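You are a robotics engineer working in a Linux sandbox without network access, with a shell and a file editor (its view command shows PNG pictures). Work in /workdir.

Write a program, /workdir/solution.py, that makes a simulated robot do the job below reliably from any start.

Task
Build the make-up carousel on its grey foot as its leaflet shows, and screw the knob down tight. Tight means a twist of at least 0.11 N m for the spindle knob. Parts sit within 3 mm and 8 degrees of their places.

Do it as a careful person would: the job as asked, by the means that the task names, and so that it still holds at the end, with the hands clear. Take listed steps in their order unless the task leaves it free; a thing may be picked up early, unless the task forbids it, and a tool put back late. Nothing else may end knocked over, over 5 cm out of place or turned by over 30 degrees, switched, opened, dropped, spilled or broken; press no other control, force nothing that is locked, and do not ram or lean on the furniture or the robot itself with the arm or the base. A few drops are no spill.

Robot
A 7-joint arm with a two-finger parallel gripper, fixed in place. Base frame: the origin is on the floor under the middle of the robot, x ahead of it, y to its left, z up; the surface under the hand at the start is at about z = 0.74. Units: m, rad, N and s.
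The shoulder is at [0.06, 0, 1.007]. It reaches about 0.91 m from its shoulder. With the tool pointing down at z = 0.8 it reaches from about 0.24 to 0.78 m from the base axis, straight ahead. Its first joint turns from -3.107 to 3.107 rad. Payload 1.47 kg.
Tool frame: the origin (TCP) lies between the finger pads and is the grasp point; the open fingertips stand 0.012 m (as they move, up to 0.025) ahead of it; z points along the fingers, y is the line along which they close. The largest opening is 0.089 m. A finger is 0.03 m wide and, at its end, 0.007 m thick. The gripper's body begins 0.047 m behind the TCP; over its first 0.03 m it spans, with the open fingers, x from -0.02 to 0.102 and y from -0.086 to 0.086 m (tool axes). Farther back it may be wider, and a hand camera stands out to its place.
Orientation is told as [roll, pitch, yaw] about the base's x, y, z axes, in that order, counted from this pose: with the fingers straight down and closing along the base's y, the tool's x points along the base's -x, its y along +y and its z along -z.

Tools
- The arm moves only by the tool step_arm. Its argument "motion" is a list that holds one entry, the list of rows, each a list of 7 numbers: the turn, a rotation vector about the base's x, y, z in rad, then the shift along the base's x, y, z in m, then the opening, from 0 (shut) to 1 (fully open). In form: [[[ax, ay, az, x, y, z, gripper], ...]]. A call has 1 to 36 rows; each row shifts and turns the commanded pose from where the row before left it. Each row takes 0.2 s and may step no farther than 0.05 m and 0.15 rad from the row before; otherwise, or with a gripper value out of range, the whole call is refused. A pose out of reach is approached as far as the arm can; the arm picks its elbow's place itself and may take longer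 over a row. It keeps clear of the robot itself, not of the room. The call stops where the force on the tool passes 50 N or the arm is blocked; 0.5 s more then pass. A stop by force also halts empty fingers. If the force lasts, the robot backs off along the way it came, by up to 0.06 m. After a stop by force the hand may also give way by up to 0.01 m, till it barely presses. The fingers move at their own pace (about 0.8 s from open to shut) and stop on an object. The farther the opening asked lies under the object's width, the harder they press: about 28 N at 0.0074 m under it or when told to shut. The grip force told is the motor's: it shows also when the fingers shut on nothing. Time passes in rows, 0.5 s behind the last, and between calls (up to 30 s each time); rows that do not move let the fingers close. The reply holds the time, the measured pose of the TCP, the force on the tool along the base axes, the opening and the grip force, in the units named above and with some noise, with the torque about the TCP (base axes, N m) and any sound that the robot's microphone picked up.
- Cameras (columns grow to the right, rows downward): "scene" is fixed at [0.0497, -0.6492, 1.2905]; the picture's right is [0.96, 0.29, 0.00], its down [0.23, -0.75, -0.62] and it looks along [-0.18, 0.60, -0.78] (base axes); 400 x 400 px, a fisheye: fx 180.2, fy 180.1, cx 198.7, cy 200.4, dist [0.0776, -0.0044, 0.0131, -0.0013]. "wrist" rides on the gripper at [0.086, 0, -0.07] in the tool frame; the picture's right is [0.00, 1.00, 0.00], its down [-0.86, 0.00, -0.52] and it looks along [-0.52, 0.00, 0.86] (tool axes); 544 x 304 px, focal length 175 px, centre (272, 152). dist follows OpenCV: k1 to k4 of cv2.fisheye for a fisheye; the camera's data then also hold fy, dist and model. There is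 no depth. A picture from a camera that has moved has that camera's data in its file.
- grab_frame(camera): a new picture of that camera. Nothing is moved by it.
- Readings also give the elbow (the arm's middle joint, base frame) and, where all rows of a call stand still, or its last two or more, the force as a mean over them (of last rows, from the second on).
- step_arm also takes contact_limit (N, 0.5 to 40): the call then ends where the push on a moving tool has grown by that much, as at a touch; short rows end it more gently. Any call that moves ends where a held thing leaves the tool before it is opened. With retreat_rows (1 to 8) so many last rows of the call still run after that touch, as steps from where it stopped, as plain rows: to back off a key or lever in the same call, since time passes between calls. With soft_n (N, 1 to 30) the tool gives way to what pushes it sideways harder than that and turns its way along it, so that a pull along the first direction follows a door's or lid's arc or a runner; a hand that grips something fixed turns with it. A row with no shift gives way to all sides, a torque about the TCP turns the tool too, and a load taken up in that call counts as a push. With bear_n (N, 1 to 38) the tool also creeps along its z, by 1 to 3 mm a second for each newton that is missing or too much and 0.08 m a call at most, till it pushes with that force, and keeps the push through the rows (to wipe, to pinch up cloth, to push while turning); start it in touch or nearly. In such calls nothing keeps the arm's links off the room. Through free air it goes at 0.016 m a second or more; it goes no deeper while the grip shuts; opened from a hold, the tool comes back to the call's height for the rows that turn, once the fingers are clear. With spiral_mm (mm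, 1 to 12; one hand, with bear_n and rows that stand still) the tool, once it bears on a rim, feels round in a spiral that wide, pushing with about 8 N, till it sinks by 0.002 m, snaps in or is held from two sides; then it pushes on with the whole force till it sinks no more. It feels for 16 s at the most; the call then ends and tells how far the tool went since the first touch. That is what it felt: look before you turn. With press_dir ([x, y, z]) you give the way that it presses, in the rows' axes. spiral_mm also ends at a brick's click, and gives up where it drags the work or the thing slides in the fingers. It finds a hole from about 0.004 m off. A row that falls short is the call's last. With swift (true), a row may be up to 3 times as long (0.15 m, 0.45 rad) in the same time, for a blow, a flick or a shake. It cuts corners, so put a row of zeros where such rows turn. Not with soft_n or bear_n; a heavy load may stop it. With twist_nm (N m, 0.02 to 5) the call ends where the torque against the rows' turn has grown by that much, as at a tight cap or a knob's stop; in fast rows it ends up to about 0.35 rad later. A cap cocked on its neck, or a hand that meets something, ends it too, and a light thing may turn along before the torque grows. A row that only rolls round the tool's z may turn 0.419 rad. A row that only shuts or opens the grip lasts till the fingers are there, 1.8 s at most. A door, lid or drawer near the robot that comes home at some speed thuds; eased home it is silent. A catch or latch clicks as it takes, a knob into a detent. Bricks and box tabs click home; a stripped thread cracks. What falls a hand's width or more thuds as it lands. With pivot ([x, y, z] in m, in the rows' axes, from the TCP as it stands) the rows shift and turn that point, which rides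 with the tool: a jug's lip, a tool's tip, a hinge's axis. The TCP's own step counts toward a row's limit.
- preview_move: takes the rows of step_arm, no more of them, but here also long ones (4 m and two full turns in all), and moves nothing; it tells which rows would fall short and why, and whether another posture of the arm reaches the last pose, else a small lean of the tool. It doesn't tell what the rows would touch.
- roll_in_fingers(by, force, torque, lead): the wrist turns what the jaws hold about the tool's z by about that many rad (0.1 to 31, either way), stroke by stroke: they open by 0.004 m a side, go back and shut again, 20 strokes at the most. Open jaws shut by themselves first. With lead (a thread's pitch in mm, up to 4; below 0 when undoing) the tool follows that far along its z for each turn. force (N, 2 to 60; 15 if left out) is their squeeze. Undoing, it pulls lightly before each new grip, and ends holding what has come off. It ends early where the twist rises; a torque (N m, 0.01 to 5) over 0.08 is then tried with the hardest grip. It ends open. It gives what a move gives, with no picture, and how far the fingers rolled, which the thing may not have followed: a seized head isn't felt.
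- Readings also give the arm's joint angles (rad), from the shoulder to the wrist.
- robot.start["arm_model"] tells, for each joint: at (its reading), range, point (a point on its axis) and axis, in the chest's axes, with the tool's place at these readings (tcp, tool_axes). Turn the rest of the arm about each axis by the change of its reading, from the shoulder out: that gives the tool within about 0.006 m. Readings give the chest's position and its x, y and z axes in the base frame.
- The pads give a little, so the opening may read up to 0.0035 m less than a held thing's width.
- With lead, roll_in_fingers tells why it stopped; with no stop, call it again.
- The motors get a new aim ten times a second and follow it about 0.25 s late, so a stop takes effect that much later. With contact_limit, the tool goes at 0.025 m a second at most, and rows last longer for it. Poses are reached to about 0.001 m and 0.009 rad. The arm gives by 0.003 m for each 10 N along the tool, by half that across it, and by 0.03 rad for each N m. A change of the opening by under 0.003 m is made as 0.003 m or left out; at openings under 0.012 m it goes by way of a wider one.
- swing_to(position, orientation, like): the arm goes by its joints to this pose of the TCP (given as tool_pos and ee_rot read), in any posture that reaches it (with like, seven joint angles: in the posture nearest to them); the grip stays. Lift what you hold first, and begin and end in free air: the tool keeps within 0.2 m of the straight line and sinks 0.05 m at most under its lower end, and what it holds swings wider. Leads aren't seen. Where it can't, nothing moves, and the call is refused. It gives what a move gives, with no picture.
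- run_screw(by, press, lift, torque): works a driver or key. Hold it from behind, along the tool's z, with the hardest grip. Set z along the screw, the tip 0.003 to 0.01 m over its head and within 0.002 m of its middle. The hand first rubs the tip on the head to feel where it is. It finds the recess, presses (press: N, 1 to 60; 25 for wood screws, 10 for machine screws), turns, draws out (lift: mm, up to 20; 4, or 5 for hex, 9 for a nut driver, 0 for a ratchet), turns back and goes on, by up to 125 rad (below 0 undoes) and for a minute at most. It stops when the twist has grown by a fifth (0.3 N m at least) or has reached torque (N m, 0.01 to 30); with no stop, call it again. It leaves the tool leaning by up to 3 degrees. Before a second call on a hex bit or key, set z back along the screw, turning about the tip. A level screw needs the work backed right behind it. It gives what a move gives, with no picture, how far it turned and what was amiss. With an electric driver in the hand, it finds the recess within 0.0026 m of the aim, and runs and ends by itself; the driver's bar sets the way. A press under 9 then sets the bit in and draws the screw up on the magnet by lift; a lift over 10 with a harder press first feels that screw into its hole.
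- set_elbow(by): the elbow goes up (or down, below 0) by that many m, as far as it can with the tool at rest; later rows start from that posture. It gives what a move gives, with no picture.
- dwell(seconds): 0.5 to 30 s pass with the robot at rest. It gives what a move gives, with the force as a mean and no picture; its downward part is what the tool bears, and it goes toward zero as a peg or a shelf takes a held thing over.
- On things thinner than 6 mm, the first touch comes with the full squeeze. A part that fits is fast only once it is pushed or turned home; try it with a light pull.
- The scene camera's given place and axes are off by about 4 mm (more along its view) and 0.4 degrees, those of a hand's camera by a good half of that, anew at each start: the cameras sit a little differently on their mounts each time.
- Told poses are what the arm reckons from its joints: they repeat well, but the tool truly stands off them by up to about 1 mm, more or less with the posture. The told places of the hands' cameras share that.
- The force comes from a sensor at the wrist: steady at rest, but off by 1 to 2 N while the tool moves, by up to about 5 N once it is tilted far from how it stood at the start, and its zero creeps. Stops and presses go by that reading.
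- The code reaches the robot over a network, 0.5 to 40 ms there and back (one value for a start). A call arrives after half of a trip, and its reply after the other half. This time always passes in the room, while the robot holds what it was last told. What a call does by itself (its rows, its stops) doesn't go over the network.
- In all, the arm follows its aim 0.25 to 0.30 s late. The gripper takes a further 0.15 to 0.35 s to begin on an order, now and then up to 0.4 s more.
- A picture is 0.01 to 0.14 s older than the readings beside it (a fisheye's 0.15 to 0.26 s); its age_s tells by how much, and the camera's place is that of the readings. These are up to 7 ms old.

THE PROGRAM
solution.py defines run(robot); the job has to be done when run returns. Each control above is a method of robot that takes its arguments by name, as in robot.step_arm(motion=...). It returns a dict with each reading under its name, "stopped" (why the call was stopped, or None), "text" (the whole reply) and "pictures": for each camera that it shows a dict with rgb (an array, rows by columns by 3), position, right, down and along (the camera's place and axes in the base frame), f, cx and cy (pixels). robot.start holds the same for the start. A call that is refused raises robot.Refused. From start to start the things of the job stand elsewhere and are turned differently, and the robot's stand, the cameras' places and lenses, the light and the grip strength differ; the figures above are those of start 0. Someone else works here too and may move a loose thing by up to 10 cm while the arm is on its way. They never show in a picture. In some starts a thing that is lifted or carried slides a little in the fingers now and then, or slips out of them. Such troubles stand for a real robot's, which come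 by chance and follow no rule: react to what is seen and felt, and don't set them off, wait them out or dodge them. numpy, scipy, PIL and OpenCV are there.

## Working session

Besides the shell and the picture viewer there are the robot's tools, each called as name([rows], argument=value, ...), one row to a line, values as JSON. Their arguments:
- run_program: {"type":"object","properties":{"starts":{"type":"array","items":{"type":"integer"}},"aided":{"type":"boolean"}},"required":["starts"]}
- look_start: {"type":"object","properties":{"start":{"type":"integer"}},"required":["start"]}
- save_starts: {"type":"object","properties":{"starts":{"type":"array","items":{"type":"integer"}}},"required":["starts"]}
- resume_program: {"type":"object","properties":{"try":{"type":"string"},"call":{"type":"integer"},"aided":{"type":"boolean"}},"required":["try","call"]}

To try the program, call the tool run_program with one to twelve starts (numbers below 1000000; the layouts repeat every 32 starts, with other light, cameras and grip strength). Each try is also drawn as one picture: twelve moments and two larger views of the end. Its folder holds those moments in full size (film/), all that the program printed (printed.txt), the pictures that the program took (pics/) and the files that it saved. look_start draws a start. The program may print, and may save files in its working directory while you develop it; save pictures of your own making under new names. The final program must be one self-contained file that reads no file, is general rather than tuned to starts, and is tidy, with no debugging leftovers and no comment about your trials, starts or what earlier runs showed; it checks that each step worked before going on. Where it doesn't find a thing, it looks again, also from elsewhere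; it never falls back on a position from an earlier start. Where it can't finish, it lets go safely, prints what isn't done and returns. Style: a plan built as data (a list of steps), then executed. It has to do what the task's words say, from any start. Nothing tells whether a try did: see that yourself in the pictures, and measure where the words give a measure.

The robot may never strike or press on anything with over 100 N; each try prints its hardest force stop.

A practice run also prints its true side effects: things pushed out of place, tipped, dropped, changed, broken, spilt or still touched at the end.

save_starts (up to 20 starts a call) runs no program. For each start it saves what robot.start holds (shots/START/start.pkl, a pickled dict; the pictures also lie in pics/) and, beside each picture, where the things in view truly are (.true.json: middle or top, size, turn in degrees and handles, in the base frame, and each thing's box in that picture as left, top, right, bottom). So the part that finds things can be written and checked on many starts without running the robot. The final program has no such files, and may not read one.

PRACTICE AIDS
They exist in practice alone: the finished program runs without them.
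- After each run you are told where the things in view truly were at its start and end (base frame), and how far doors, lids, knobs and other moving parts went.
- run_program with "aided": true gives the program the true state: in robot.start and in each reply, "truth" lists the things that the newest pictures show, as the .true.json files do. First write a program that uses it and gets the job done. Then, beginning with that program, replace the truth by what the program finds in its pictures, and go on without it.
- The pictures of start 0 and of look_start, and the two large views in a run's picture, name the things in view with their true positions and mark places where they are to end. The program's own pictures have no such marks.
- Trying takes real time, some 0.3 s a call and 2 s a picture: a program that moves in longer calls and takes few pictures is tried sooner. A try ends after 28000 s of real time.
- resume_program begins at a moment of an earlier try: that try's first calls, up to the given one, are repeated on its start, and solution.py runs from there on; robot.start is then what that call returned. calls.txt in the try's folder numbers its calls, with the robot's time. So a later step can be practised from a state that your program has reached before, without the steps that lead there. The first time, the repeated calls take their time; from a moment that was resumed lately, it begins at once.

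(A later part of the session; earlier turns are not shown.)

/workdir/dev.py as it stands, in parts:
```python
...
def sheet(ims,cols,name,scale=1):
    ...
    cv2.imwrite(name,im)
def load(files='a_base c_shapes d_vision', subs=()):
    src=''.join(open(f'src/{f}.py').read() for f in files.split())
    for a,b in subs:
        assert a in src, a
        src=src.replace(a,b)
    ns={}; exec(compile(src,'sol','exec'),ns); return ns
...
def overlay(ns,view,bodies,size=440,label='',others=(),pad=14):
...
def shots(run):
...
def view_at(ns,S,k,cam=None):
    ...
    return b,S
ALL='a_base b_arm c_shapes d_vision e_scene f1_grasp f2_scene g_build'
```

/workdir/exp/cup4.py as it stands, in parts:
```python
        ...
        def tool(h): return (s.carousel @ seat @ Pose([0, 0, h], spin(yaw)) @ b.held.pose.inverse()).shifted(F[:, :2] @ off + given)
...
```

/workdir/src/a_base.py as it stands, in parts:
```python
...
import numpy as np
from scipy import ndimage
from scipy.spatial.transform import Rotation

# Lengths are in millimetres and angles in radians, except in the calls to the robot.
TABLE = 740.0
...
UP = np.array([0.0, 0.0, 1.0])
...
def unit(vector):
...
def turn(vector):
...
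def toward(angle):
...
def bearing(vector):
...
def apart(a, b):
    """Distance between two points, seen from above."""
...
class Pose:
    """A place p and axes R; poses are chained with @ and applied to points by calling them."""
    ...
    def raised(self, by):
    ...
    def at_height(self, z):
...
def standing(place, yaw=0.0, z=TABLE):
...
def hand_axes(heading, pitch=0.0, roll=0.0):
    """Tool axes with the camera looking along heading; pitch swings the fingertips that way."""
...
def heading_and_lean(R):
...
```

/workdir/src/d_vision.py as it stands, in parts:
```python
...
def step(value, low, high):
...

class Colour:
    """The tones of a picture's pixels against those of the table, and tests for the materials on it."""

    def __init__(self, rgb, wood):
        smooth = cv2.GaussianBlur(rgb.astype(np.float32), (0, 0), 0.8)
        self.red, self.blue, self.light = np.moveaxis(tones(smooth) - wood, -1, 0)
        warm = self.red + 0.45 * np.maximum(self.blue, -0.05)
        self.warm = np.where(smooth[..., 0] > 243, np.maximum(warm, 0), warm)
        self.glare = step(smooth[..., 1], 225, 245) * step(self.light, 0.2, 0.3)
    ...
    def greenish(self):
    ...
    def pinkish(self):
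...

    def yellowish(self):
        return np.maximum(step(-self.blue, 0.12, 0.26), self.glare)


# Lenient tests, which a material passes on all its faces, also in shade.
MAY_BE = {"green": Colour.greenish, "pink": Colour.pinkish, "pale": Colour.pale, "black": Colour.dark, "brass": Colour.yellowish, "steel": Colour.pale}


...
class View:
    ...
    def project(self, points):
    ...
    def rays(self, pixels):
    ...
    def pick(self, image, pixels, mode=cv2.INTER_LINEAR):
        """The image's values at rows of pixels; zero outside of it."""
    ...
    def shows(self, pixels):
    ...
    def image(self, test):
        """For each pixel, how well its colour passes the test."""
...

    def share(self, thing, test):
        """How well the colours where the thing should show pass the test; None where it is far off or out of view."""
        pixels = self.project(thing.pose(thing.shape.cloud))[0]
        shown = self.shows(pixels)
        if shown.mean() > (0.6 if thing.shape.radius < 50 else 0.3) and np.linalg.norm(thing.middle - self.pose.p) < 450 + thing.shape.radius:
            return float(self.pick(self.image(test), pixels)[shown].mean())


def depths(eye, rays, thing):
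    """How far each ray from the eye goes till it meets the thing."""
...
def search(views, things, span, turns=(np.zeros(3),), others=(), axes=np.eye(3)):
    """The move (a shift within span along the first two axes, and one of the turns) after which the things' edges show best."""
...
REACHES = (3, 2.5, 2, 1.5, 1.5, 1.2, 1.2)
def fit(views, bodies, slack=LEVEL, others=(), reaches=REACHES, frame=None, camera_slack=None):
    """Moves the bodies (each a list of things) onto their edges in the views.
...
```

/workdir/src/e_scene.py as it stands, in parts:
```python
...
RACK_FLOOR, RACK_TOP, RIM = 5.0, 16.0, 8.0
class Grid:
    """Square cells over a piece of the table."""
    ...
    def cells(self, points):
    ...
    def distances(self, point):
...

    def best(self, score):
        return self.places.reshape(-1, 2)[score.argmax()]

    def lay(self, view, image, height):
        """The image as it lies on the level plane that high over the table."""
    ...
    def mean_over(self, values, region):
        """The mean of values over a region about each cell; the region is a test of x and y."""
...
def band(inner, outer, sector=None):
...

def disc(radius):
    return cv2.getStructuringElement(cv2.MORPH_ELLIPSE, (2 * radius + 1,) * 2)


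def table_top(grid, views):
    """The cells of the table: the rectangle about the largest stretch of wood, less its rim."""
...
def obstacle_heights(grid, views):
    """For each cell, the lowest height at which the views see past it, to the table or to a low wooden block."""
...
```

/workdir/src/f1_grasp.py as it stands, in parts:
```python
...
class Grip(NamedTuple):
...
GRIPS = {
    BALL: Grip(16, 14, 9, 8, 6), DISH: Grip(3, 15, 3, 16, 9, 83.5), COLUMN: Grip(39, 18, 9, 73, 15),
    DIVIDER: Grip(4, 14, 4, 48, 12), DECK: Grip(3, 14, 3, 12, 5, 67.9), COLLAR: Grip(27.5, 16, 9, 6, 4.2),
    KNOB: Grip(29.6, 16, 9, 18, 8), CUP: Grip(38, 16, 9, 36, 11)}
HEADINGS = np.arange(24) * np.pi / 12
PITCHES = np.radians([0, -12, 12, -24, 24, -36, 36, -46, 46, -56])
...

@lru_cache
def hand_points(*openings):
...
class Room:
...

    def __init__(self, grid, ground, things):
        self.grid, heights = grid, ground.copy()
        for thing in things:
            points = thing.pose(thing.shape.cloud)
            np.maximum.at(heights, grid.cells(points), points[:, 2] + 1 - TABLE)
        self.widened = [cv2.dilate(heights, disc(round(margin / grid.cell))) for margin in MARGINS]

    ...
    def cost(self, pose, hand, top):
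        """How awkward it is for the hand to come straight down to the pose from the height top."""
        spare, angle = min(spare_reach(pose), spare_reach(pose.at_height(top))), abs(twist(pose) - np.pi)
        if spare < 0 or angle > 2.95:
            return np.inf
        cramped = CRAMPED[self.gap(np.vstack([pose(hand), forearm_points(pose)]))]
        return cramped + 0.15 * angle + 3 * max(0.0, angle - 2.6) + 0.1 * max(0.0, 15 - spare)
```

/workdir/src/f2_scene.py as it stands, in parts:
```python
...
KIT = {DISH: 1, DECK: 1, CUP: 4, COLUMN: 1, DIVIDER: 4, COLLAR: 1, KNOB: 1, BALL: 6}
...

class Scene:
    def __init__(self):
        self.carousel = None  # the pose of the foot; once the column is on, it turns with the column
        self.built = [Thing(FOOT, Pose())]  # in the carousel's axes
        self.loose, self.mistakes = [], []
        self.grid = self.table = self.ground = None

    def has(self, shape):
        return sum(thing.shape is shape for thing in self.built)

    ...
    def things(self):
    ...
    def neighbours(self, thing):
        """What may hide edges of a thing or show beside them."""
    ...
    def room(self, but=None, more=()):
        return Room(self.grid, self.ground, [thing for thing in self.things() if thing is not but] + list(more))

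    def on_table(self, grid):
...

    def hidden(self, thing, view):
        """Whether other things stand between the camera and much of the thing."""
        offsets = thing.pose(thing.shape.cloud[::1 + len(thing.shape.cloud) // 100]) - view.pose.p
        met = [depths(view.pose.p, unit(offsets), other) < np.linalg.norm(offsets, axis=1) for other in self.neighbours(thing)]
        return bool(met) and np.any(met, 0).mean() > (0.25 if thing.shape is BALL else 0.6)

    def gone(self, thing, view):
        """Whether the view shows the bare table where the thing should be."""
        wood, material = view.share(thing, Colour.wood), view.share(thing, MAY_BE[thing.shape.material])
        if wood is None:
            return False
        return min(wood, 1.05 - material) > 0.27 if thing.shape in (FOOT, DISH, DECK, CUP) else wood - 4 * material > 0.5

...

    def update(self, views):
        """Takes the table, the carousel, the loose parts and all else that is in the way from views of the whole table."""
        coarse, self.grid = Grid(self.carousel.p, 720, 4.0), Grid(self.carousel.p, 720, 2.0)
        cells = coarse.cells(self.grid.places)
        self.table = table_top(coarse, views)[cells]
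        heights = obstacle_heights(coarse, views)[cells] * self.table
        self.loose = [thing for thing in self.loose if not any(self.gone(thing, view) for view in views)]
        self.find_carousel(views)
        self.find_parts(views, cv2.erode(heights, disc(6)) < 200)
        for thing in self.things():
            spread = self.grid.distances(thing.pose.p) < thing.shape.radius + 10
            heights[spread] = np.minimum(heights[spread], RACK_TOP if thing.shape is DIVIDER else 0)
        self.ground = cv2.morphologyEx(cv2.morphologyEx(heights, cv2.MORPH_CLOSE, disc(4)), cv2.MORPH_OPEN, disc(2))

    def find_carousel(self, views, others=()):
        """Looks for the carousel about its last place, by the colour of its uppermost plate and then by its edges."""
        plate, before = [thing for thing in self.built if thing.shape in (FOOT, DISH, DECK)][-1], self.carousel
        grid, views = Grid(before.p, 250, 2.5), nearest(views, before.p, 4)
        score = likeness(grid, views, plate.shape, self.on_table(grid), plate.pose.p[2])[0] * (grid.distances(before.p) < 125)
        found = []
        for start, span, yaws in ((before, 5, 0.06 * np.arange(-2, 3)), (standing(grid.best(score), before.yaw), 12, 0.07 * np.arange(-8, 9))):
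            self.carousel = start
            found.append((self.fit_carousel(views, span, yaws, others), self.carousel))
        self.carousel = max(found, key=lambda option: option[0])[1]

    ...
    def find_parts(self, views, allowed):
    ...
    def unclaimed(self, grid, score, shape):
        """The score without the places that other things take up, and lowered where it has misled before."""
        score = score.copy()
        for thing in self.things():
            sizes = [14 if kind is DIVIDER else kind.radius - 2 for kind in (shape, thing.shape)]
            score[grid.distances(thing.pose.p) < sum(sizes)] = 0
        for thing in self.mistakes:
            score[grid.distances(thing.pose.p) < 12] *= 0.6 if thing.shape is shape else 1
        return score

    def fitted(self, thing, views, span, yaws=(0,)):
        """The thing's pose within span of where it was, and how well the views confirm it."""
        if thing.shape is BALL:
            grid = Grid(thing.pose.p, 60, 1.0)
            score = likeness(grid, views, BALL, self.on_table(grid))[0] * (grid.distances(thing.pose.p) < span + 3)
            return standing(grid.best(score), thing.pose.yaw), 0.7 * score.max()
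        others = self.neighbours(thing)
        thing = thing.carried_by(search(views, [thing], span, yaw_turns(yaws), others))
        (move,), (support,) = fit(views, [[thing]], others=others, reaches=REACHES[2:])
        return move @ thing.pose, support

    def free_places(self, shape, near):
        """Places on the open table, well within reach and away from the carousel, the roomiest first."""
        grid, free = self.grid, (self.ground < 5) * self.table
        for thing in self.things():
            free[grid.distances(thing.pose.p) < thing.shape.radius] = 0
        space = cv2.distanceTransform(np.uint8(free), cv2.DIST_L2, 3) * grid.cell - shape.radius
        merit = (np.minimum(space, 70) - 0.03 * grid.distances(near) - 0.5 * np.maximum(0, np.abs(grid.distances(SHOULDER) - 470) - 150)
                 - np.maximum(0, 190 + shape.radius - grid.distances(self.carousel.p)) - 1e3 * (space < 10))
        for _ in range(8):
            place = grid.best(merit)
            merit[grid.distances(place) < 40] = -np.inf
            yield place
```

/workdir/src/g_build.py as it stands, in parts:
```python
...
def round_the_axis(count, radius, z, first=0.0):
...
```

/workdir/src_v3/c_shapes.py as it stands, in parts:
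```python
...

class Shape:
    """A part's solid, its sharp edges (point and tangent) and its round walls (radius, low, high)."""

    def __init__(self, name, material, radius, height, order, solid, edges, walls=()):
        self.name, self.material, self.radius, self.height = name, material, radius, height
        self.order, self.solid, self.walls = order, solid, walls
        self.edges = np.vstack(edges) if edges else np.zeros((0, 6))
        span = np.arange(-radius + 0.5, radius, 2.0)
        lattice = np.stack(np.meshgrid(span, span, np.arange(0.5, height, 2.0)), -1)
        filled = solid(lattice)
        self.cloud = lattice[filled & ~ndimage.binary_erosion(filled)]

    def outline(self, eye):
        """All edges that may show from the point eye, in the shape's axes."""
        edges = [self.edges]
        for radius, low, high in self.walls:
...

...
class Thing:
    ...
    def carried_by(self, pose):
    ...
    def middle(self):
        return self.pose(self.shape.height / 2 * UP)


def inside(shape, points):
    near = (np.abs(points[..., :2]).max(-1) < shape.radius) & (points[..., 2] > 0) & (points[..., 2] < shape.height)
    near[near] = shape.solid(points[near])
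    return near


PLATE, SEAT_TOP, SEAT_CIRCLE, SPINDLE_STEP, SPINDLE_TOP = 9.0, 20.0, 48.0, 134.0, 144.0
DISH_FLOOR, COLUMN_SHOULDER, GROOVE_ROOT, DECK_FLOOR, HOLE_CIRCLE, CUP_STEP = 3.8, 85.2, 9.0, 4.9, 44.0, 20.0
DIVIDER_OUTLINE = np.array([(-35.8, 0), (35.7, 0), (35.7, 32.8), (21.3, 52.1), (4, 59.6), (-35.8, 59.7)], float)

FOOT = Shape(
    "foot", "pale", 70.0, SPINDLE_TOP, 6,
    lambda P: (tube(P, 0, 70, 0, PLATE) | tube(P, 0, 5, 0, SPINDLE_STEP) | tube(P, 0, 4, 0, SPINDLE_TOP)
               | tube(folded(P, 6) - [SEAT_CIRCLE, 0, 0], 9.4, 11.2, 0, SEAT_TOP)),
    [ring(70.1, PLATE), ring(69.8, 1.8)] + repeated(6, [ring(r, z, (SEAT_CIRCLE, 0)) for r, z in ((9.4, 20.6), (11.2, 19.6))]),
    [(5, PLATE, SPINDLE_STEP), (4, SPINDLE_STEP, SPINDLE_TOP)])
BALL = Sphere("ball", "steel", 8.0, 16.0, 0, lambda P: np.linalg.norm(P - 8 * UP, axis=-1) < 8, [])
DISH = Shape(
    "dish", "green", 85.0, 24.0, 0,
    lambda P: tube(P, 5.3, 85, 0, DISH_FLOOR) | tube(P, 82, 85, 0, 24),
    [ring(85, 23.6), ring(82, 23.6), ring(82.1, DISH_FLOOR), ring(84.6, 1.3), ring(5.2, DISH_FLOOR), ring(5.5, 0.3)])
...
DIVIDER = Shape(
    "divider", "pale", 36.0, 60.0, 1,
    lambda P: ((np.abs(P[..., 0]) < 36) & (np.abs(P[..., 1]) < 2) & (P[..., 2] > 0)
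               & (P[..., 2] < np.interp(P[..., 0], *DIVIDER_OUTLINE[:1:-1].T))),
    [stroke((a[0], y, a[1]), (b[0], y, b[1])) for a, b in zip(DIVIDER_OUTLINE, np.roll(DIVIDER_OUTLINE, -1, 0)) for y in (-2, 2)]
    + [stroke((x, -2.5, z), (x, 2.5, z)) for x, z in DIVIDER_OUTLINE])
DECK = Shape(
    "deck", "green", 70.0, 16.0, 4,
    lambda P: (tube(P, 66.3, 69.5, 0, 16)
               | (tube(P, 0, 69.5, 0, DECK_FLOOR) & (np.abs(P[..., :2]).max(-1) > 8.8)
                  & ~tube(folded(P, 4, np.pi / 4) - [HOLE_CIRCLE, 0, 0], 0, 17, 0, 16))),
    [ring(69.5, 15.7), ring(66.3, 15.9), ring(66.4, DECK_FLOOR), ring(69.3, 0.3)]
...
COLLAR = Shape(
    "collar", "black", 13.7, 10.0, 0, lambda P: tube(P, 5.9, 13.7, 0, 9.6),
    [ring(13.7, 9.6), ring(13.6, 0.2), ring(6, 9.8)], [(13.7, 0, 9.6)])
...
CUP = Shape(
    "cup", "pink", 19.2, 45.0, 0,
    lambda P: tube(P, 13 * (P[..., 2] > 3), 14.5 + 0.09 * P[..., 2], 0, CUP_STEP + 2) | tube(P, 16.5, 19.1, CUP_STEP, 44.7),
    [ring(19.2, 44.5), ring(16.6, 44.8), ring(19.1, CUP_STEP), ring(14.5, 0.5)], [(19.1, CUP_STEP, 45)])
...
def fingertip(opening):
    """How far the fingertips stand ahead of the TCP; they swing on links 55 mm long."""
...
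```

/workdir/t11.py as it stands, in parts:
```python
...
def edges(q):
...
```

View /workdir/v/a.png

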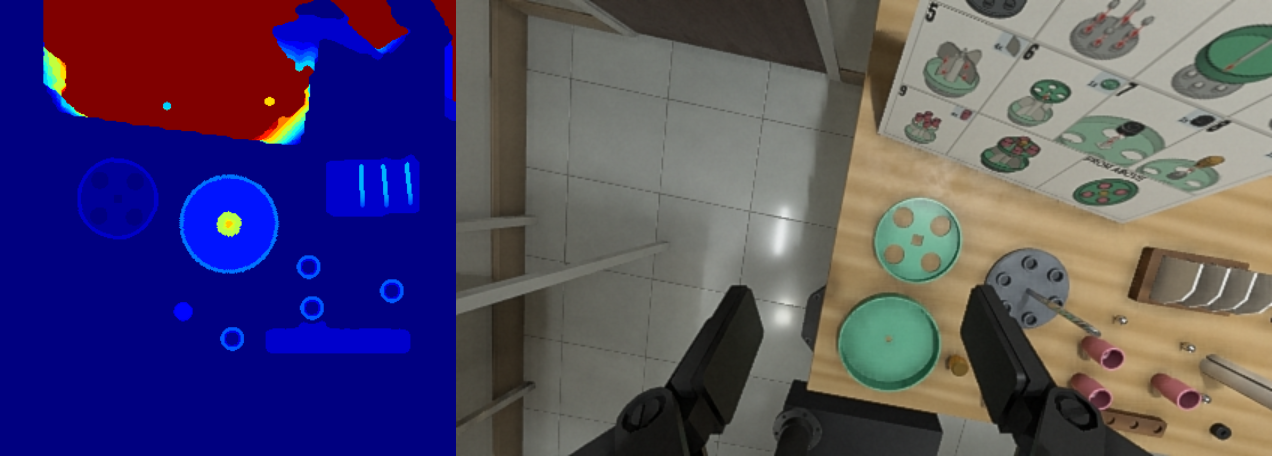

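```bash
cd /workdir && cp -r src src_v4 && cat > ed.py <<'E'
def sub(f,old,new,count=1):
    p=f'src/{f}.py'; s=open(p).read()
    assert s.count(old)>=1,(f,old); assert count!=1 or s.count(old)==1,(f,old,s.count(old))
    open(p,'w').write(s.replace(old,new))
def between(f,a,b,new):
    p=f'src/{f}.py'; s=open(p).read(); i=s.index(a); j=s.index(b,i+len(a)) if b else len(s)
    open(p,'w').write(s[:i]+new+s[j:])
E
cat > src/e2_locate.py <<'E'


# ---------------------------------------------------------------- finding a part that may lie in any way

ANY_WAY = (4, 4, 4, 0.15, 0.15, 0.15)
ORIENTATIONS = Rotation.create_group("I").as_matrix() @ turn([0.2, 0.13, 0.0])
FLIPS = [np.diag(signs) for signs in ((1, 1, 1), (1, -1, -1), (-1, -1, 1), (-1, 1, -1))]


def evidence(view, shape, known):
    """For each pixel: 1 where it shows the shape's material and no known thing explains that, -1 where the shape cannot be."""
    material = view.image(MAY_BE[shape.material])
    gain = 2 * material - 1
    for thing in known:
        covered = view.covered_by(thing)
        if covered.any():
            gain[covered] = np.clip(gain[covered], -0.3, 0 if material[covered].mean() > 0.4 else 1)
    return gain * view.clear


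def likely_spots(grid, views, gains, shape, allowed):
    """The points over the grid at which the views agree best on something unexplained, the likeliest first."""
    heights = np.arange(3, 170, 5)
    patch = band(0, min(0.7 * shape.radius, 25))
    scores = np.array([grid.mean_over(sum(grid.lay(view, gain, height) for view, gain in zip(views, gains)), patch) for height in heights])
    score = scores.max(0) * allowed
    while score.max() > 0.3:
        place = grid.best(score)
        yield np.r_[place, TABLE + heights[scores.argmax(0).flat[score.argmax()]]]
        score[grid.distances(place) < shape.radius + 20] = 0


def overlap(views, gains, points):
    """The evidence within the outline of the points, summed over the views."""
    total = 0.0
    for view, gain in zip(views, gains):
        outline = cv2.convexHull(np.int32(8 * np.clip(view.project(points)[0], 0, np.subtract(gain.shape[::-1], 1))))
        left, top, width, height = cv2.boundingRect(outline // 8)
        mask = cv2.fillConvexPoly(np.zeros((height, width), np.float32), outline - [8 * left, 8 * top], 1.0, shift=3)
        total += float(np.vdot(mask, gain[top:top + height, left:left + width]))
    return total


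def outline_poses(views, gains, shape, spot):
    """Poses near the spot in which the shape's outline covers the evidence best."""
    centre = Pose(-shape.height / 2 * UP)
    corners, arm = centre(shape.corners), np.hypot(shape.radius, shape.height / 2)

    def merit(pose):
        points = pose(corners)
        return overlap(views, gains, points) - 30 * max(0.0, TABLE - 1 - points[:, 2].min())

    def climb(best, size):
        for _ in range(5):
            before = best
            for nudge in size * np.vstack([np.eye(6), -np.eye(6)])[:, None].reshape(12, 6):
                pose = Pose(best[1].p + nudge[:3], turn(1.5 * nudge[3:] / arm) @ best[1].R)
                best = max(best, (merit(pose), pose), key=lambda option: option[0])
            if best is before:
                break
        return best

    options = [(merit(Pose(spot, R)), Pose(spot, R)) for R in (ORIENTATIONS if shape is not BALL else [np.eye(3)])]
    for count, size in ((40, 0.16), (16, 0.08), (8, 0.04), (6, 0.02)):
        options = sorted([climb(option, size * arm) for option in sorted(options, key=lambda option: -option[0])[:count]], key=lambda option: -option[0])
    return [pose @ Pose(R=flip) @ centre for _, pose in options[:3] for flip in FLIPS[:4 if shape is DIVIDER else 1 if shape is BALL else 2]]


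def locate(views, gains, shape, spot, others):
    """The part near the spot as the views show it, and the share of its edges that they confirm."""
    def refined(thing):
        (move,), (support,) = fit(views, [[thing]], ANY_WAY, others, (5, 4) + REACHES, Pose(thing.middle))
        return support, thing.carried_by(move)

    support, thing = max((refined(Thing(shape, pose)) for pose in outline_poses(views, gains, shape, spot)), key=lambda option: option[0])
    if shape.order == 4:
        turns = [yaw * thing.pose.R[:, 2] for yaw in np.arange(15) * np.pi / 30]
        support, thing = refined(thing.carried_by(search(views, [thing], 1, turns, others)))
    return thing, support
E
mv src/e_scene.py src/e1_scene.py
python - <<'E'
from ed import *
sub('a_base','from scipy import ndimage\n','from scipy import ndimage\nfrom scipy.spatial import ConvexHull\n')
sub('c_shapes','''        self.cloud = lattice[filled & ~ndimage.binary_erosion(filled)]
''','''        self.cloud = lattice[filled & ~ndimage.binary_erosion(filled)]
        points = np.vstack([self.cloud, self.edges[:, :3]])
        self.corners = points[np.unique((points @ DIRECTIONS.T).argmax(0))]
''')
sub('a_base','from scipy.spatial import ConvexHull\n','')
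sub('c_shapes','''class Shape:
''','''DIRECTIONS = np.array([np.cos(rise) * toward(side) + np.sin(rise) * UP for rise in (-1.5, -0.6, -0.05, 0.05, 0.6, 1.5) for side in 0.1 + np.arange(20) * np.pi / 10])


class Shape:
''')
sub('c_shapes','''        return self.pose(self.shape.height / 2 * UP)
''','''        return self.pose(self.shape.height / 2 * UP)

    @property
    def points(self):
        return self.pose(self.shape.cloud)

    @property
    def heights(self):
        """The heights of its lowest and its highest point."""
        heights = self.pose(self.shape.corners)[:, 2]
        return heights.min(), heights.max()
''')
sub('d_vision','self.project(thing.pose(thing.shape.cloud))[0]','self.project(thing.points)[0]')
sub('d_vision','''    def share(self, thing, test):''','''    def covered_by(self, thing):
        """The pixels at which the thing shows."""
        (pixels, depth), mask = self.project(thing.points), np.zeros(self.clear.shape, np.uint8)
        column, row = np.round(pixels[(pixels >= 0).all(1) & (pixels < np.subtract(mask.shape[::-1], 1)).all(1)]).astype(int).T
        mask[row, column] = 1
        return cv2.dilate(mask, disc(1 + int(1.8 * self.focal / max(depth.mean(), 60)))) > 0

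    def share(self, thing, test):''')
sub('e1_scene','''def disc(radius):
    return cv2.getStructuringElement(cv2.MORPH_ELLIPSE, (2 * radius + 1,) * 2)


''','')
sub('d_vision','''class Colour:''','''def disc(radius):
    return cv2.getStructuringElement(cv2.MORPH_ELLIPSE, (2 * radius + 1,) * 2)


class Colour:''')
sub('e1_scene','''    def best(self, score):''','''    def distances_from(self, thing):
        """How far each cell is from what the thing covers, seen from above."""
        outline = cv2.convexHull(np.int32(self.cells(thing.pose(thing.shape.corners))[::-1]).T.copy())
        return self.cell * cv2.distanceTransform(cv2.fillConvexPoly(np.ones((self.count,) * 2, np.uint8), outline, 0), cv2.DIST_L2, 5)

    def best(self, score):''')
sub('e2_locate','size * np.vstack([np.eye(6), -np.eye(6)])[:, None].reshape(12, 6)','size * np.vstack([np.eye(6), -np.eye(6)])')

between('f1_grasp','HEADINGS =','@lru_cache','''EDGEWISE = Grip(71.5, 13, 9, 28, 8)  # for a divider that lies flat
HEADINGS = np.arange(24) * np.pi / 12
PITCHES = np.radians([0, -12, 12, -24, 24, -36, 36, -46, 46, -56])
MARGINS, CRAMPED = (2, 4, 8, 12, 18), (np.inf, 8.0, 3.0, 1.0, 0.3, 0.0)
CARRY_HEIGHT, CLEARANCE, MOST_ROLL, MOST_LEAN = 175.0, 28.0, 0.6, 1.05


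def grip_of(held):
    """The grip for a part that is given in the tool's axes."""
    return EDGEWISE if held.shape is DIVIDER and abs(held.pose.R[1, 0]) > 0.7 else GRIPS[held.shape]


def uphill(across):
    """The steepest direction in the plane of pads that close along across."""
    return unit(UP - across[2] * across + 1e-9)


def pinches(thing):
    """The ways to pinch a thing: the grip, the spot between the pads and the line along which they close."""
    grip, pose = GRIPS[thing.shape], thing.pose
    if thing.shape is DIVIDER:
        for side in (1, -1):
            yield grip, thing.middle + (grip.level - DIVIDER.height / 2) * uphill(pose.R[:, 1]), side * pose.R[:, 1]
            if abs(pose.R[2, 1]) > 0.4:
                yield EDGEWISE, pose(EDGEWISE.level * UP), side * pose.R[:, 0]
    elif pose.tilt < 1 or not grip.rim:
        level_line = bearing(pose.R[2]) + np.pi / 2 if pose.tilt > 0.01 else 0.0
        for across in np.array([pose.R @ toward(level_line + heading) for heading in HEADINGS]):
            for side in (-1, 1) if grip.rim else (0,):
                yield grip, pose(grip.level * UP) + side * grip.rim * across, across


def grasps(thing, pitch):
    """The tool poses that take the thing with the fingers swung by pitch."""
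    sine, lowest = abs(np.sin(pitch)), max(TABLE, thing.heights[0])
    for grip, spot, across in pinches(thing):
        if abs(across[2]) < MOST_ROLL:
            depth = min(grip.depth, spot[2] - lowest - 0.7)
            inset = min(15.0, max(depth, 0.0) / max(2 * sine, 1e-6))
            pad = [np.sign(pitch) * (15 - inset), 0, fingertip(grip.width) - (depth - inset * sine) / np.cos(pitch)]
            R = np.c_[np.cross(uphill(across), across), across, -uphill(across)] @ turn([0, -pitch, 0])
            yield Pose(spot - R @ pad, R)


''')
sub('f1_grasp','''            points = thing.pose(thing.shape.cloud)
''','''            points = thing.points
''')
sub('f1_grasp','''        if spare < 0 or angle > 2.95:''','''        if spare < 0 or angle > 2.95 or -pose.R[2, 2] < np.cos(MOST_LEAN):''')
sub('f1_grasp','''        return cramped + 0.15 * angle''','''        return cramped + 8 * abs(pose.R[2, 1]) + 0.15 * angle''')
E
sed -i 's/e_scene/e1_scene e2_locate/' dev.py t1[5-9].py t2[0-4].py
python - <<'E'
import dev,numpy as np
ns=dev.load(dev.ALL); globals().update({k:v for k,v in ns.items() if not k.startswith('__')})
for s in KIT: print(s.name,len(s.corners),np.round(Thing(s,Pose()).heights,1),end='; ')
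t=Thing(CUP,standing((400,0),0)); 
for g in list(grasps(t,0.3))[:2]: h=heading_and_lean(g.R)[0]; print(np.round(g.p,1),np.abs(g.R-hand_axes(bearing(g.R[:,1])-np.pi/2,0.3)).max(),np.linalg.det(g.R))
E
```

```text
dish 44 [ 0.5 23.6]; deck 45 [ 0.3 15.7]; cup 80 [ 0.5 44.8]; column 56 [ 0. 91.]; divider 31 [ 0.  59.7]; collar 41 [0.2 9.6]; knob 79 [ 0.  26.9]; ball 46 [ 0.5 14.5]; [400.    5.1 792.4] 9.55336506265663e-10 0.9999999999999997
[398.7   4.9 792.4] 9.553364904713035e-10 0.9999999999999998
```

```bash
cd /workdir && cat > t25.py <<'E'
import glob,re,sys,numpy as np
np.set_printoptions(suppress=True,precision=2,linewidth=200)
R={}
for f in [g for a in sys.argv[1:] for g in glob.glob(f'runs/{a}*/log.txt')]:
    for l in open(f):
        m=re.search(r'seated (\w+) \[(.*?)\] r\[(.*?)\] (\S+) (\S+) (\S+) (\S+)(?: \| err \[(.*?)\] yaw (\S+) tilt (\d+))?',l)
        if m:
            p=np.array(m[2].split(),float); r=np.array(m[3].split(','),float); e=np.array((m[8] or '0 0 0').split(),float)
            R.setdefault((m[1],abs(e[2])>2.5 and abs(e[2])<30 and np.hypot(*e[:2])<10),[]).append([np.hypot(*p[:2]),p[2],np.hypot(*r[:2]),float(m[4]),float(m[5]),float(m[6])/float(m[7]),np.hypot(*e[:2]) if np.hypot(*e[:2])<10 else 0,e[2] if np.hypot(*e[:2])<10 else 0])
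print('xy z tilt support lift ratio | true xy z')
for k,v in R.items(): v=np.array(v); print(k,len(v),'min',v.min(0),'max',v.max(0))
E
python t25.py 029 031; cat > t26.py <<'E'
import dev,numpy as np,sys,glob,cv2
ns=dev.load(dev.ALL); globals().update({k:v for k,v in ns.items() if not k.startswith('__')})
ims=[]
for run in ('031_start0','031_start4','031_start7','031_start8'):
    S=dev.shots(run)['shots']
    k=[k for k,x in enumerate(S) if x['tag'][:2]==['look','inspect'] and len(x['state']['built'])==4][0]
    C=Pose(*S[k]['state']['carousel']); v=dev.view_at(ns,S,k)
    ims.append(dev.overlay(ns,v,[(BALL,C@p) for p in round_the_axis(6,48,12)][:1]+[(FOOT,C)][:0],size=200,pad=25))
    ims[-1]=cv2.resize(v.rgb[:230,120:424,::-1],None,fx=1.6,fy=1.6,interpolation=cv2.INTER_CUBIC)
dev.sheet(ims,2,'v/a.png')
E
python t26.py
```

```text
xy z tilt support lift ratio | true xy z
('dish', np.False_) 13 min [ 0.01 -1.21  0.    0.6  -1.    1.    0.3  -0.  ] max [ 0.11  0.16  0.01  0.75  0.5   1.    1.22 -0.  ]
('column', np.False_) 12 min [ 0.07 -0.49  0.    0.52 -0.5   1.    0.32  0.5 ] max [0.67 1.61 0.01 0.83 1.5  1.   1.21 0.5 ]
('divider', np.False_) 43 min [ 0.01 -0.45  0.    0.47 -3.5   1.    0.2  -0.  ] max [ 1.66  0.95  0.03  0.83 24.5   2.46  1.33 -0.  ]
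('deck', np.False_) 10 min [ 0.08 -1.1   0.    0.53 -1.    1.    0.   -0.  ] max [ 0.54 -0.05  0.01  0.71  0.    1.    0.81 -0.  ]
('collar', np.False_) 10 min [ 0.11 -1.84  0.01  0.34 -2.    1.    0.1  -0.  ] max [ 0.83  0.93  0.02  0.54  1.    1.    1.46 -0.  ]
('knob', np.False_) 20 min [ 0.06 -0.68  0.    0.5  -1.    1.    0.2  -0.5 ] max [ 0.63  0.82  0.03  0.72  0.5   1.    2.06 -0.2 ]
('cup', np.False_) 34 min [ 0.11 -0.77  0.    0.43 -1.5   1.    0.1  -0.  ] max [ 1.3   1.16  0.03  0.8   1.    1.    1.7  -0.  ]
('cup', np.True_) 6 min [  0.06  -0.61   0.01   0.06   7.     1.53   3.64 -11.  ] max [  0.47   0.42   0.03   0.22  21.5    2.     4.44 -11.  ]
```

View /workdir/v/a.png

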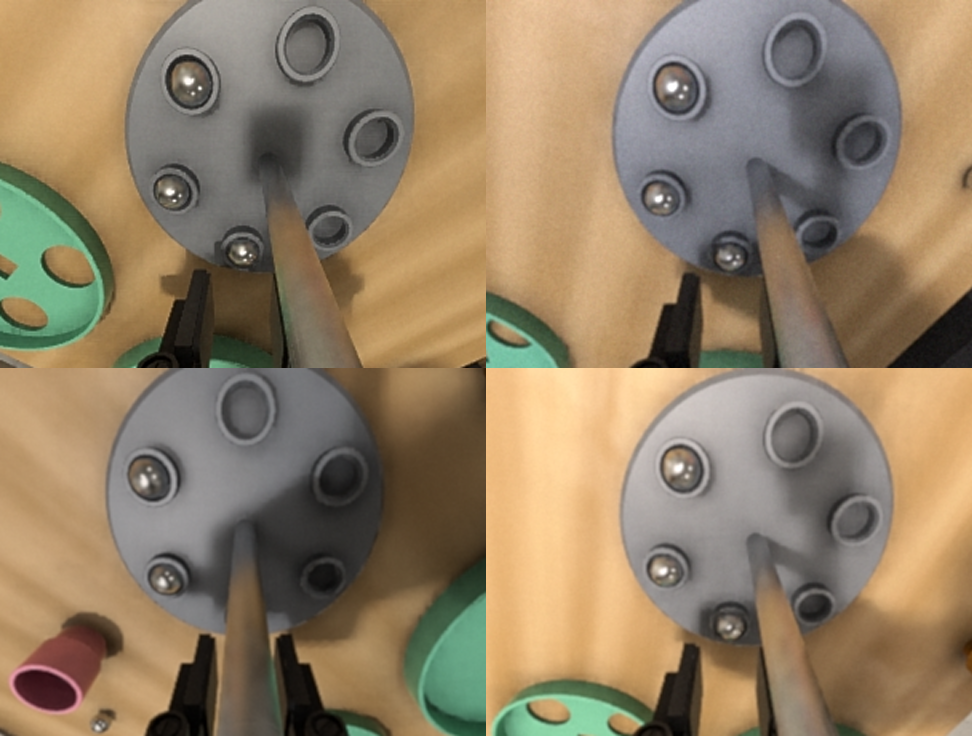

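```bash
cd /workdir && cat > t26.py <<'E'
import dev,numpy as np,sys,glob,cv2
ns=dev.load(dev.ALL); globals().update({k:v for k,v in ns.items() if not k.startswith('__')})
np.set_printoptions(suppress=True,precision=2,linewidth=200)
for f in sorted(glob.glob('runs/031*')+glob.glob('runs/029*')):
    S=dev.shots(f[5:])['shots']; R={}
    for k,x in enumerate(S):
        st=x['state']
        if x['tag'][:2] in (['look','inspect'],['look','insert']) and len(st['built'])<=7 and st['built'][-1][0] in('ball','foot') and (not st['held'] or st['held'][0]=='ball'):
            C=Pose(*st['carousel']); v=dev.view_at(ns,S,k); col=Colour(v.rgb,v.camera.wood)
            g=col.light-cv2.morphologyEx(col.light,cv2.MORPH_OPEN,disc(4))
            known=[Thing(FOOT,C)]+([Thing(BALL,v.tool@Pose(*st['held'][1]))] if st['held'] else [])
            for i,p in enumerate(round_the_axis(6,48,12)):
                c=(C@p)(8*UP); u,d=v.project(c[None]); r=4*175/d[0]
                P=u+np.array([(a,b) for a in np.linspace(-r,r,9) for b in np.linspace(-r,r,9) if a*a+b*b<=r*r])
                if not v.shows(P).all() or any((depths(v.pose.p,v.rays(P),t)<np.linalg.norm(c-v.pose.p)-9).any() for t in known): continue
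                L=v.pick(col.light,P); R.setdefault((x['tag'][1],i<len(st['built'])-1),[]).append((v.pick(g,P).max(),L.max()))
    print(f[5:],*[f"{k[0][:4]}{'+' if k[1] else '-'}{len(v)} {np.min(v,0) if k[1] else np.max(v,0)}" for k,v in sorted(R.items())])
E
python t26.py
```

```text
029_start0 inse-39 [ 0.46 -0.05] inse+20 [0.56 0.11] insp-15 [ 0.15 -0.06] insp+14 [ 0.59 -0.  ]
029_start1 inse-42 [ 0.23 -0.04] inse+30 [ 0.55 -0.07] insp-15 [ 0.18 -0.01] insp+21 [ 0.47 -0.02]
029_start2 inse-42 [ 0.51 -0.04] inse+30 [ 0.48 -0.11] insp-15 [ 0.2  -0.13] insp+21 [ 0.48 -0.07]
029_start3 inse-40 [ 0.28 -0.06] inse+30 [0.43 0.01] insp-15 [ 0.15 -0.11] insp+19 [0.5  0.11]
031_start0 inse-40 [ 0.17 -0.05] inse+30 [0.53 0.06] insp-14 [ 0.18 -0.12] insp+21 [ 0.6  -0.05]
031_start10 inse-41 [ 0.4  -0.14] inse+30 [0.54 0.03] insp-15 [ 0.17 -0.15] insp+20 [ 0.55 -0.06]
031_start11 inse-42 [ 0.31 -0.13] inse+30 [0.56 0.08] insp-15 [ 0.15 -0.14] insp+21 [0.59 0.05]
031_start2 inse-41 [ 0.44 -0.06] inse+30 [ 0.36 -0.02] insp-15 [ 0.21 -0.25] insp+20 [ 0.51 -0.1 ]
031_start4 inse-41 [ 0.2  -0.14] inse+30 [ 0.47 -0.08] insp-15 [ 0.18 -0.2 ] insp+20 [ 0.51 -0.06]
031_start5 inse-39 [ 0.17 -0.13] inse+30 [ 0.42 -0.03] insp-14 [ 0.17 -0.11] insp+20 [ 0.58 -0.08]
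031_start6 inse-42 [ 0.15 -0.14] inse+30 [ 0.61 -0.05] insp-15 [ 0.17 -0.11] insp+21 [0.7  0.12]
031_start7 inse-38 [ 0.24 -0.08] inse+27 [ 0.43 -0.02] insp-15 [ 0.25 -0.1 ] insp+15 [ 0.51 -0.03]
031_start8 inse-41 [ 0.37 -0.11] inse+30 [ 0.38 -0.21] insp-15 [ 0.13 -0.1 ] insp+20 [ 0.36 -0.13]
031_start9 inse-42 [ 0.17 -0.06] inse+30 [0.53 0.07] insp-15 [ 0.12 -0.02] insp+21 [0.57 0.05]
```

```bash
cd /workdir && grep -h " lowered " runs/029*/log.txt runs/031*/log.txt | awk '{v=$NF; k=(v<2.5)?"<2.5":(v<11)?"2.5-11":(v<12.5)?"ball":(v<17)?"cup":"more"; n[k]++} END{for(k in n) print k,n[k]}'; grep -h " hold " runs/029*/log.txt runs/031*/log.txt | awk -F'\\] ' '{split($4,a," "); if (a[1]<-2 || a[1]>2) print substr($0,1,170)}' | head
python - <<'E'
from ed import *
sub('d_vision','''    def yellowish(self):
        return np.maximum(step(-self.blue, 0.12, 0.26), self.glare)
''','''    def yellowish(self):
        return np.maximum(step(-self.blue, 0.12, 0.26), self.glare)

    def glint(self):
        peaks = step(self.light - cv2.morphologyEx(self.light, cv2.MORPH_OPEN, disc(4)), 0.2, 0.4)
        return peaks * step(self.light, -0.5, -0.3) * (1 - self.greenish()) * (1 - self.pinkish())
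''')
between('e2_locate','    material = view.image','def likely_spots','''    material = cv2.dilate(view.image(Colour.glint), disc(4)) if shape is BALL else view.image(MAY_BE[shape.material])
    gain = 2 * material - 1
    for thing in known:
        covered = view.covered_by(thing)
        if covered.any():
            stands_out = thing.shape in PLATES and material[covered].mean() < 0.4
            gain[covered] = np.clip(gain[covered], -0.3, float(stands_out))
    return gain * view.clear


''')
sub('e2_locate','ANY_WAY =','PLATES = (FOOT, DISH, DECK)\nANY_WAY =')
between('f2_scene','class Scene:','    def has(','''def glint_at(view, ball):
    """How clearly the view shows the glint of a steel ball there."""
    pixels, depth = view.project(ball.middle[None])
    offsets = 4 * view.focal / depth[0] * (np.argwhere(disc(4)) / 4 - 1)
    return float(view.pick(view.image(Colour.glint), pixels + offsets).max())


class Scene:
    def __init__(self):
        self.carousel = None  # the pose of the foot; once the column is on, it turns with the column
        self.built = [Thing(FOOT, Pose())]  # in the carousel's axes
        self.loose = []
        self.lost = None  # a part that has gone astray, as it was last known
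        self.mistakes, self.bad_poses = [], []  # things that were not there, and tool poses that did not work
        self.grid = self.table = self.ground = None

''')
sub('f2_scene','''if thing is not but] + list(more))''','''if thing is not but] + list(more), self.bad_poses)''')
between('f2_scene','    def hidden(','    def gone(','''    def hidden(self, thing, view):
        """Whether much of the thing is out of view or behind other things."""
        points = thing.points[::1 + len(thing.shape.cloud) // 100]
        offsets = points - view.pose.p
        met = [depths(view.pose.p, unit(offsets), other) < np.linalg.norm(offsets, axis=1) for other in self.neighbours(thing)]
        if met and np.any(met, 0).mean() > (0.25 if thing.shape is BALL else 0.6):
            return True
        return view.shows(view.project(points)[0]).mean() < (0.7 if thing.shape is BALL else 0.25)

''')
between('f2_scene','    def update(','    def find_carousel','''    def update(self, views):
        """Takes the table, the carousel, the loose parts and all else that is in the way from views of the whole table."""
        self.grid = self.grid or Grid(self.carousel.p, 720, 2.0)
        coarse = Grid(self.grid.corner + 720, 720, 4.0)
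        cells = coarse.cells(self.grid.places)
        self.table = table_top(coarse, views)[cells]
        heights = obstacle_heights(coarse, views)[cells] * self.table
        self.loose = [thing for thing in self.loose if not any(self.gone(thing, view) for view in views)]
        self.find_carousel(views)
        self.find_parts(views, cv2.erode(heights, disc(6)) < 200)
        for thing in self.things():
            spread = self.grid.distances_from(thing) < (22 if thing.shape is DIVIDER else 10)
            before = RACK_TOP * (thing.shape is DIVIDER) if self.ground is None else np.minimum(self.ground[spread], RACK_TOP)
            heights[spread] = np.minimum(heights[spread], before)
        self.ground = cv2.morphologyEx(cv2.morphologyEx(heights, cv2.MORPH_CLOSE, disc(4)), cv2.MORPH_OPEN, disc(2))

''')
sub('f2_scene','thing.shape in (FOOT, DISH, DECK)][-1]','thing.shape in PLATES][-1]')
sub('f2_scene','thing.shape in (FOOT, DISH, DECK, CUP)','thing.shape in (*PLATES, CUP)')
sub('f2_scene','''            sizes = [14 if kind is DIVIDER else kind.radius - 2 for kind in (shape, thing.shape)]
            score[grid.distances(thing.pose.p) < sum(sizes)] = 0
''','''            if DIVIDER in (shape, thing.shape):
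                score[grid.distances_from(thing) < (20 if shape is DIVIDER else shape.radius + 6)] = 0
            else:
                score[grid.distances(thing.middle) < shape.radius + thing.shape.radius - 4] = 0
''')
sub('f2_scene','''        if thing.shape is BALL:
            grid = Grid(thing.pose.p, 60, 1.0)''','''        if thing.shape is BALL and thing.pose.p[2] == TABLE:
            grid = Grid(thing.pose.p, 60, 1.0)''')
sub('f2_scene','''            free[grid.distances(thing.pose.p) < thing.shape.radius] = 0
''','''            free[grid.distances(thing.middle) < max(thing.shape.radius, np.ptp(thing.points[:, :2], axis=0).max() / 2)] = 0
''')
sub('f2_scene','''    def free_places(''','''    def evidence(self, views, shape):
        """What the views show of a stray part; only pixels with the open table behind them count."""
        open_table, gains = self.table * (self.ground < 120), []
        for view in views:
            rays = view.rays(np.indices(view.clear.shape)[::-1].reshape(2, -1).T)
            behind = view.pose.p + rays * (TABLE - view.pose.p[2]) / np.minimum(rays[:, 2:], -0.05)
            gains.append(evidence(view, shape, self.things()) * open_table[self.grid.cells(behind)].reshape(view.clear.shape))
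        return gains

    def stray_spots(self, shape, views, near, reach):
        grid = Grid(near, reach, 4.0)
        allowed = self.on_table(grid) * (grid.distances(near) < reach)
        return likely_spots(grid, views, self.evidence(views, shape), shape, allowed)

    def find_stray(self, shape, views, spot):
        """The part that the close views show near the spot, if any, and the share of its edges that they confirm."""
        gains = self.evidence(views, shape)
        others = [thing for thing in self.things() if apart(thing.middle, spot) < 130 + shape.radius]
        thing, support = locate(views, gains, shape, spot, others)
        if shape is BALL or (shape is COLLAR and thing.pose.tilt > np.pi / 2):
            thing.pose = Pose(thing.middle, np.eye(3) if shape is BALL else thing.pose.R @ FLIPS[1]) @ Pose(-shape.height / 2 * UP)
        if thing.pose.tilt < 0.05:
            thing.pose = standing(thing.middle, thing.pose.yaw, thing.pose.p[2])
        if thing.heights[0] < TABLE + 2:
            thing.pose = thing.pose.at_height(TABLE) if thing.pose.tilt == 0 else thing.pose.raised(TABLE - thing.heights[0])
        return thing, support

    def seated(self, part, views):
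        """Whether the views show a built part in its seat."""
        *others, part = [thing.carried_by(self.carousel) for thing in sorted(self.built, key=lambda thing: thing is part)]
        if part.shape is BALL:
            glints = [glint_at(view, part) for view in views if not self.hidden(part, view)]
            return bool(glints) and np.mean(glints) > 0.5
        options = []
        for lift in (0, 5, 10, 15)[:2 * len(views) - 1]:
            start = Thing(part.shape, part.pose.raised(lift))
            (move,), (support,) = fit(views, [[start]], (2, 2, 3, 0.05, 0.05, 0.1), others)
            options.append((support, start.carried_by(move)))
        support, seen = max(options, key=lambda option: option[0])
        return support > 0.3 and np.linalg.norm(seen.middle - part.middle) < 2.5 and seen.pose.tilt < 0.07

    def free_places(''')
sub('f1_grasp','''    def __init__(self, grid, ground, things):
        self.grid, heights = grid, ground.copy()''','''    def __init__(self, grid, ground, things, bad_poses):
        self.grid, self.bad_poses, heights = grid, bad_poses, ground.copy()''')
sub('f1_grasp','''        return cramped + 8''','''        failed = sum(np.linalg.norm(bad.p - pose.p) < 40 and np.trace(bad.R.T @ pose.R) > 2.7 for bad in self.bad_poses)
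        return cramped + 2 * failed + 8''')
E
```

```text
more 7
ball 82
<2.5 95
2.5-11 4
cup 40
[748 #92 c470] hold deck [-9.33 69.58 31.12] r[2.716, 1.103, 0.583] 3.50 0.43 0.33 | err [ 1.7 -0.8  0.7] yaw -2 tilt 2
[1122 #114 c601] hold cup [-0.31 -0.09 46.1 ] r[2.904, 1.196, 0.003] 3.00 0.41 0.26 | err [-0.4  0.2 -0.1] yaw 0 tilt 0
[676 #89 c444] hold deck [-15.87  67.76  34.93] r[2.387, 1.327, 0.774] -2.50 0.44 0.38 | err [ 0.1 -0.3 -1.8] yaw -2 tilt 1
[455 #70 c304] hold column [-0.08 -0.28 88.5 ] r[-3.112, 0.413, -0.003] -6.00 0.30 0.21 | err [-0.3  0.5 -0.3] yaw -4 tilt 0
[741 #101 c489] hold deck [-16.79  69.4   31.85] r[2.571, 1.061, 0.833] 2.50 0.35 0.34 | err [ 1.8  0.4 -2.7] yaw -0 tilt 2
```

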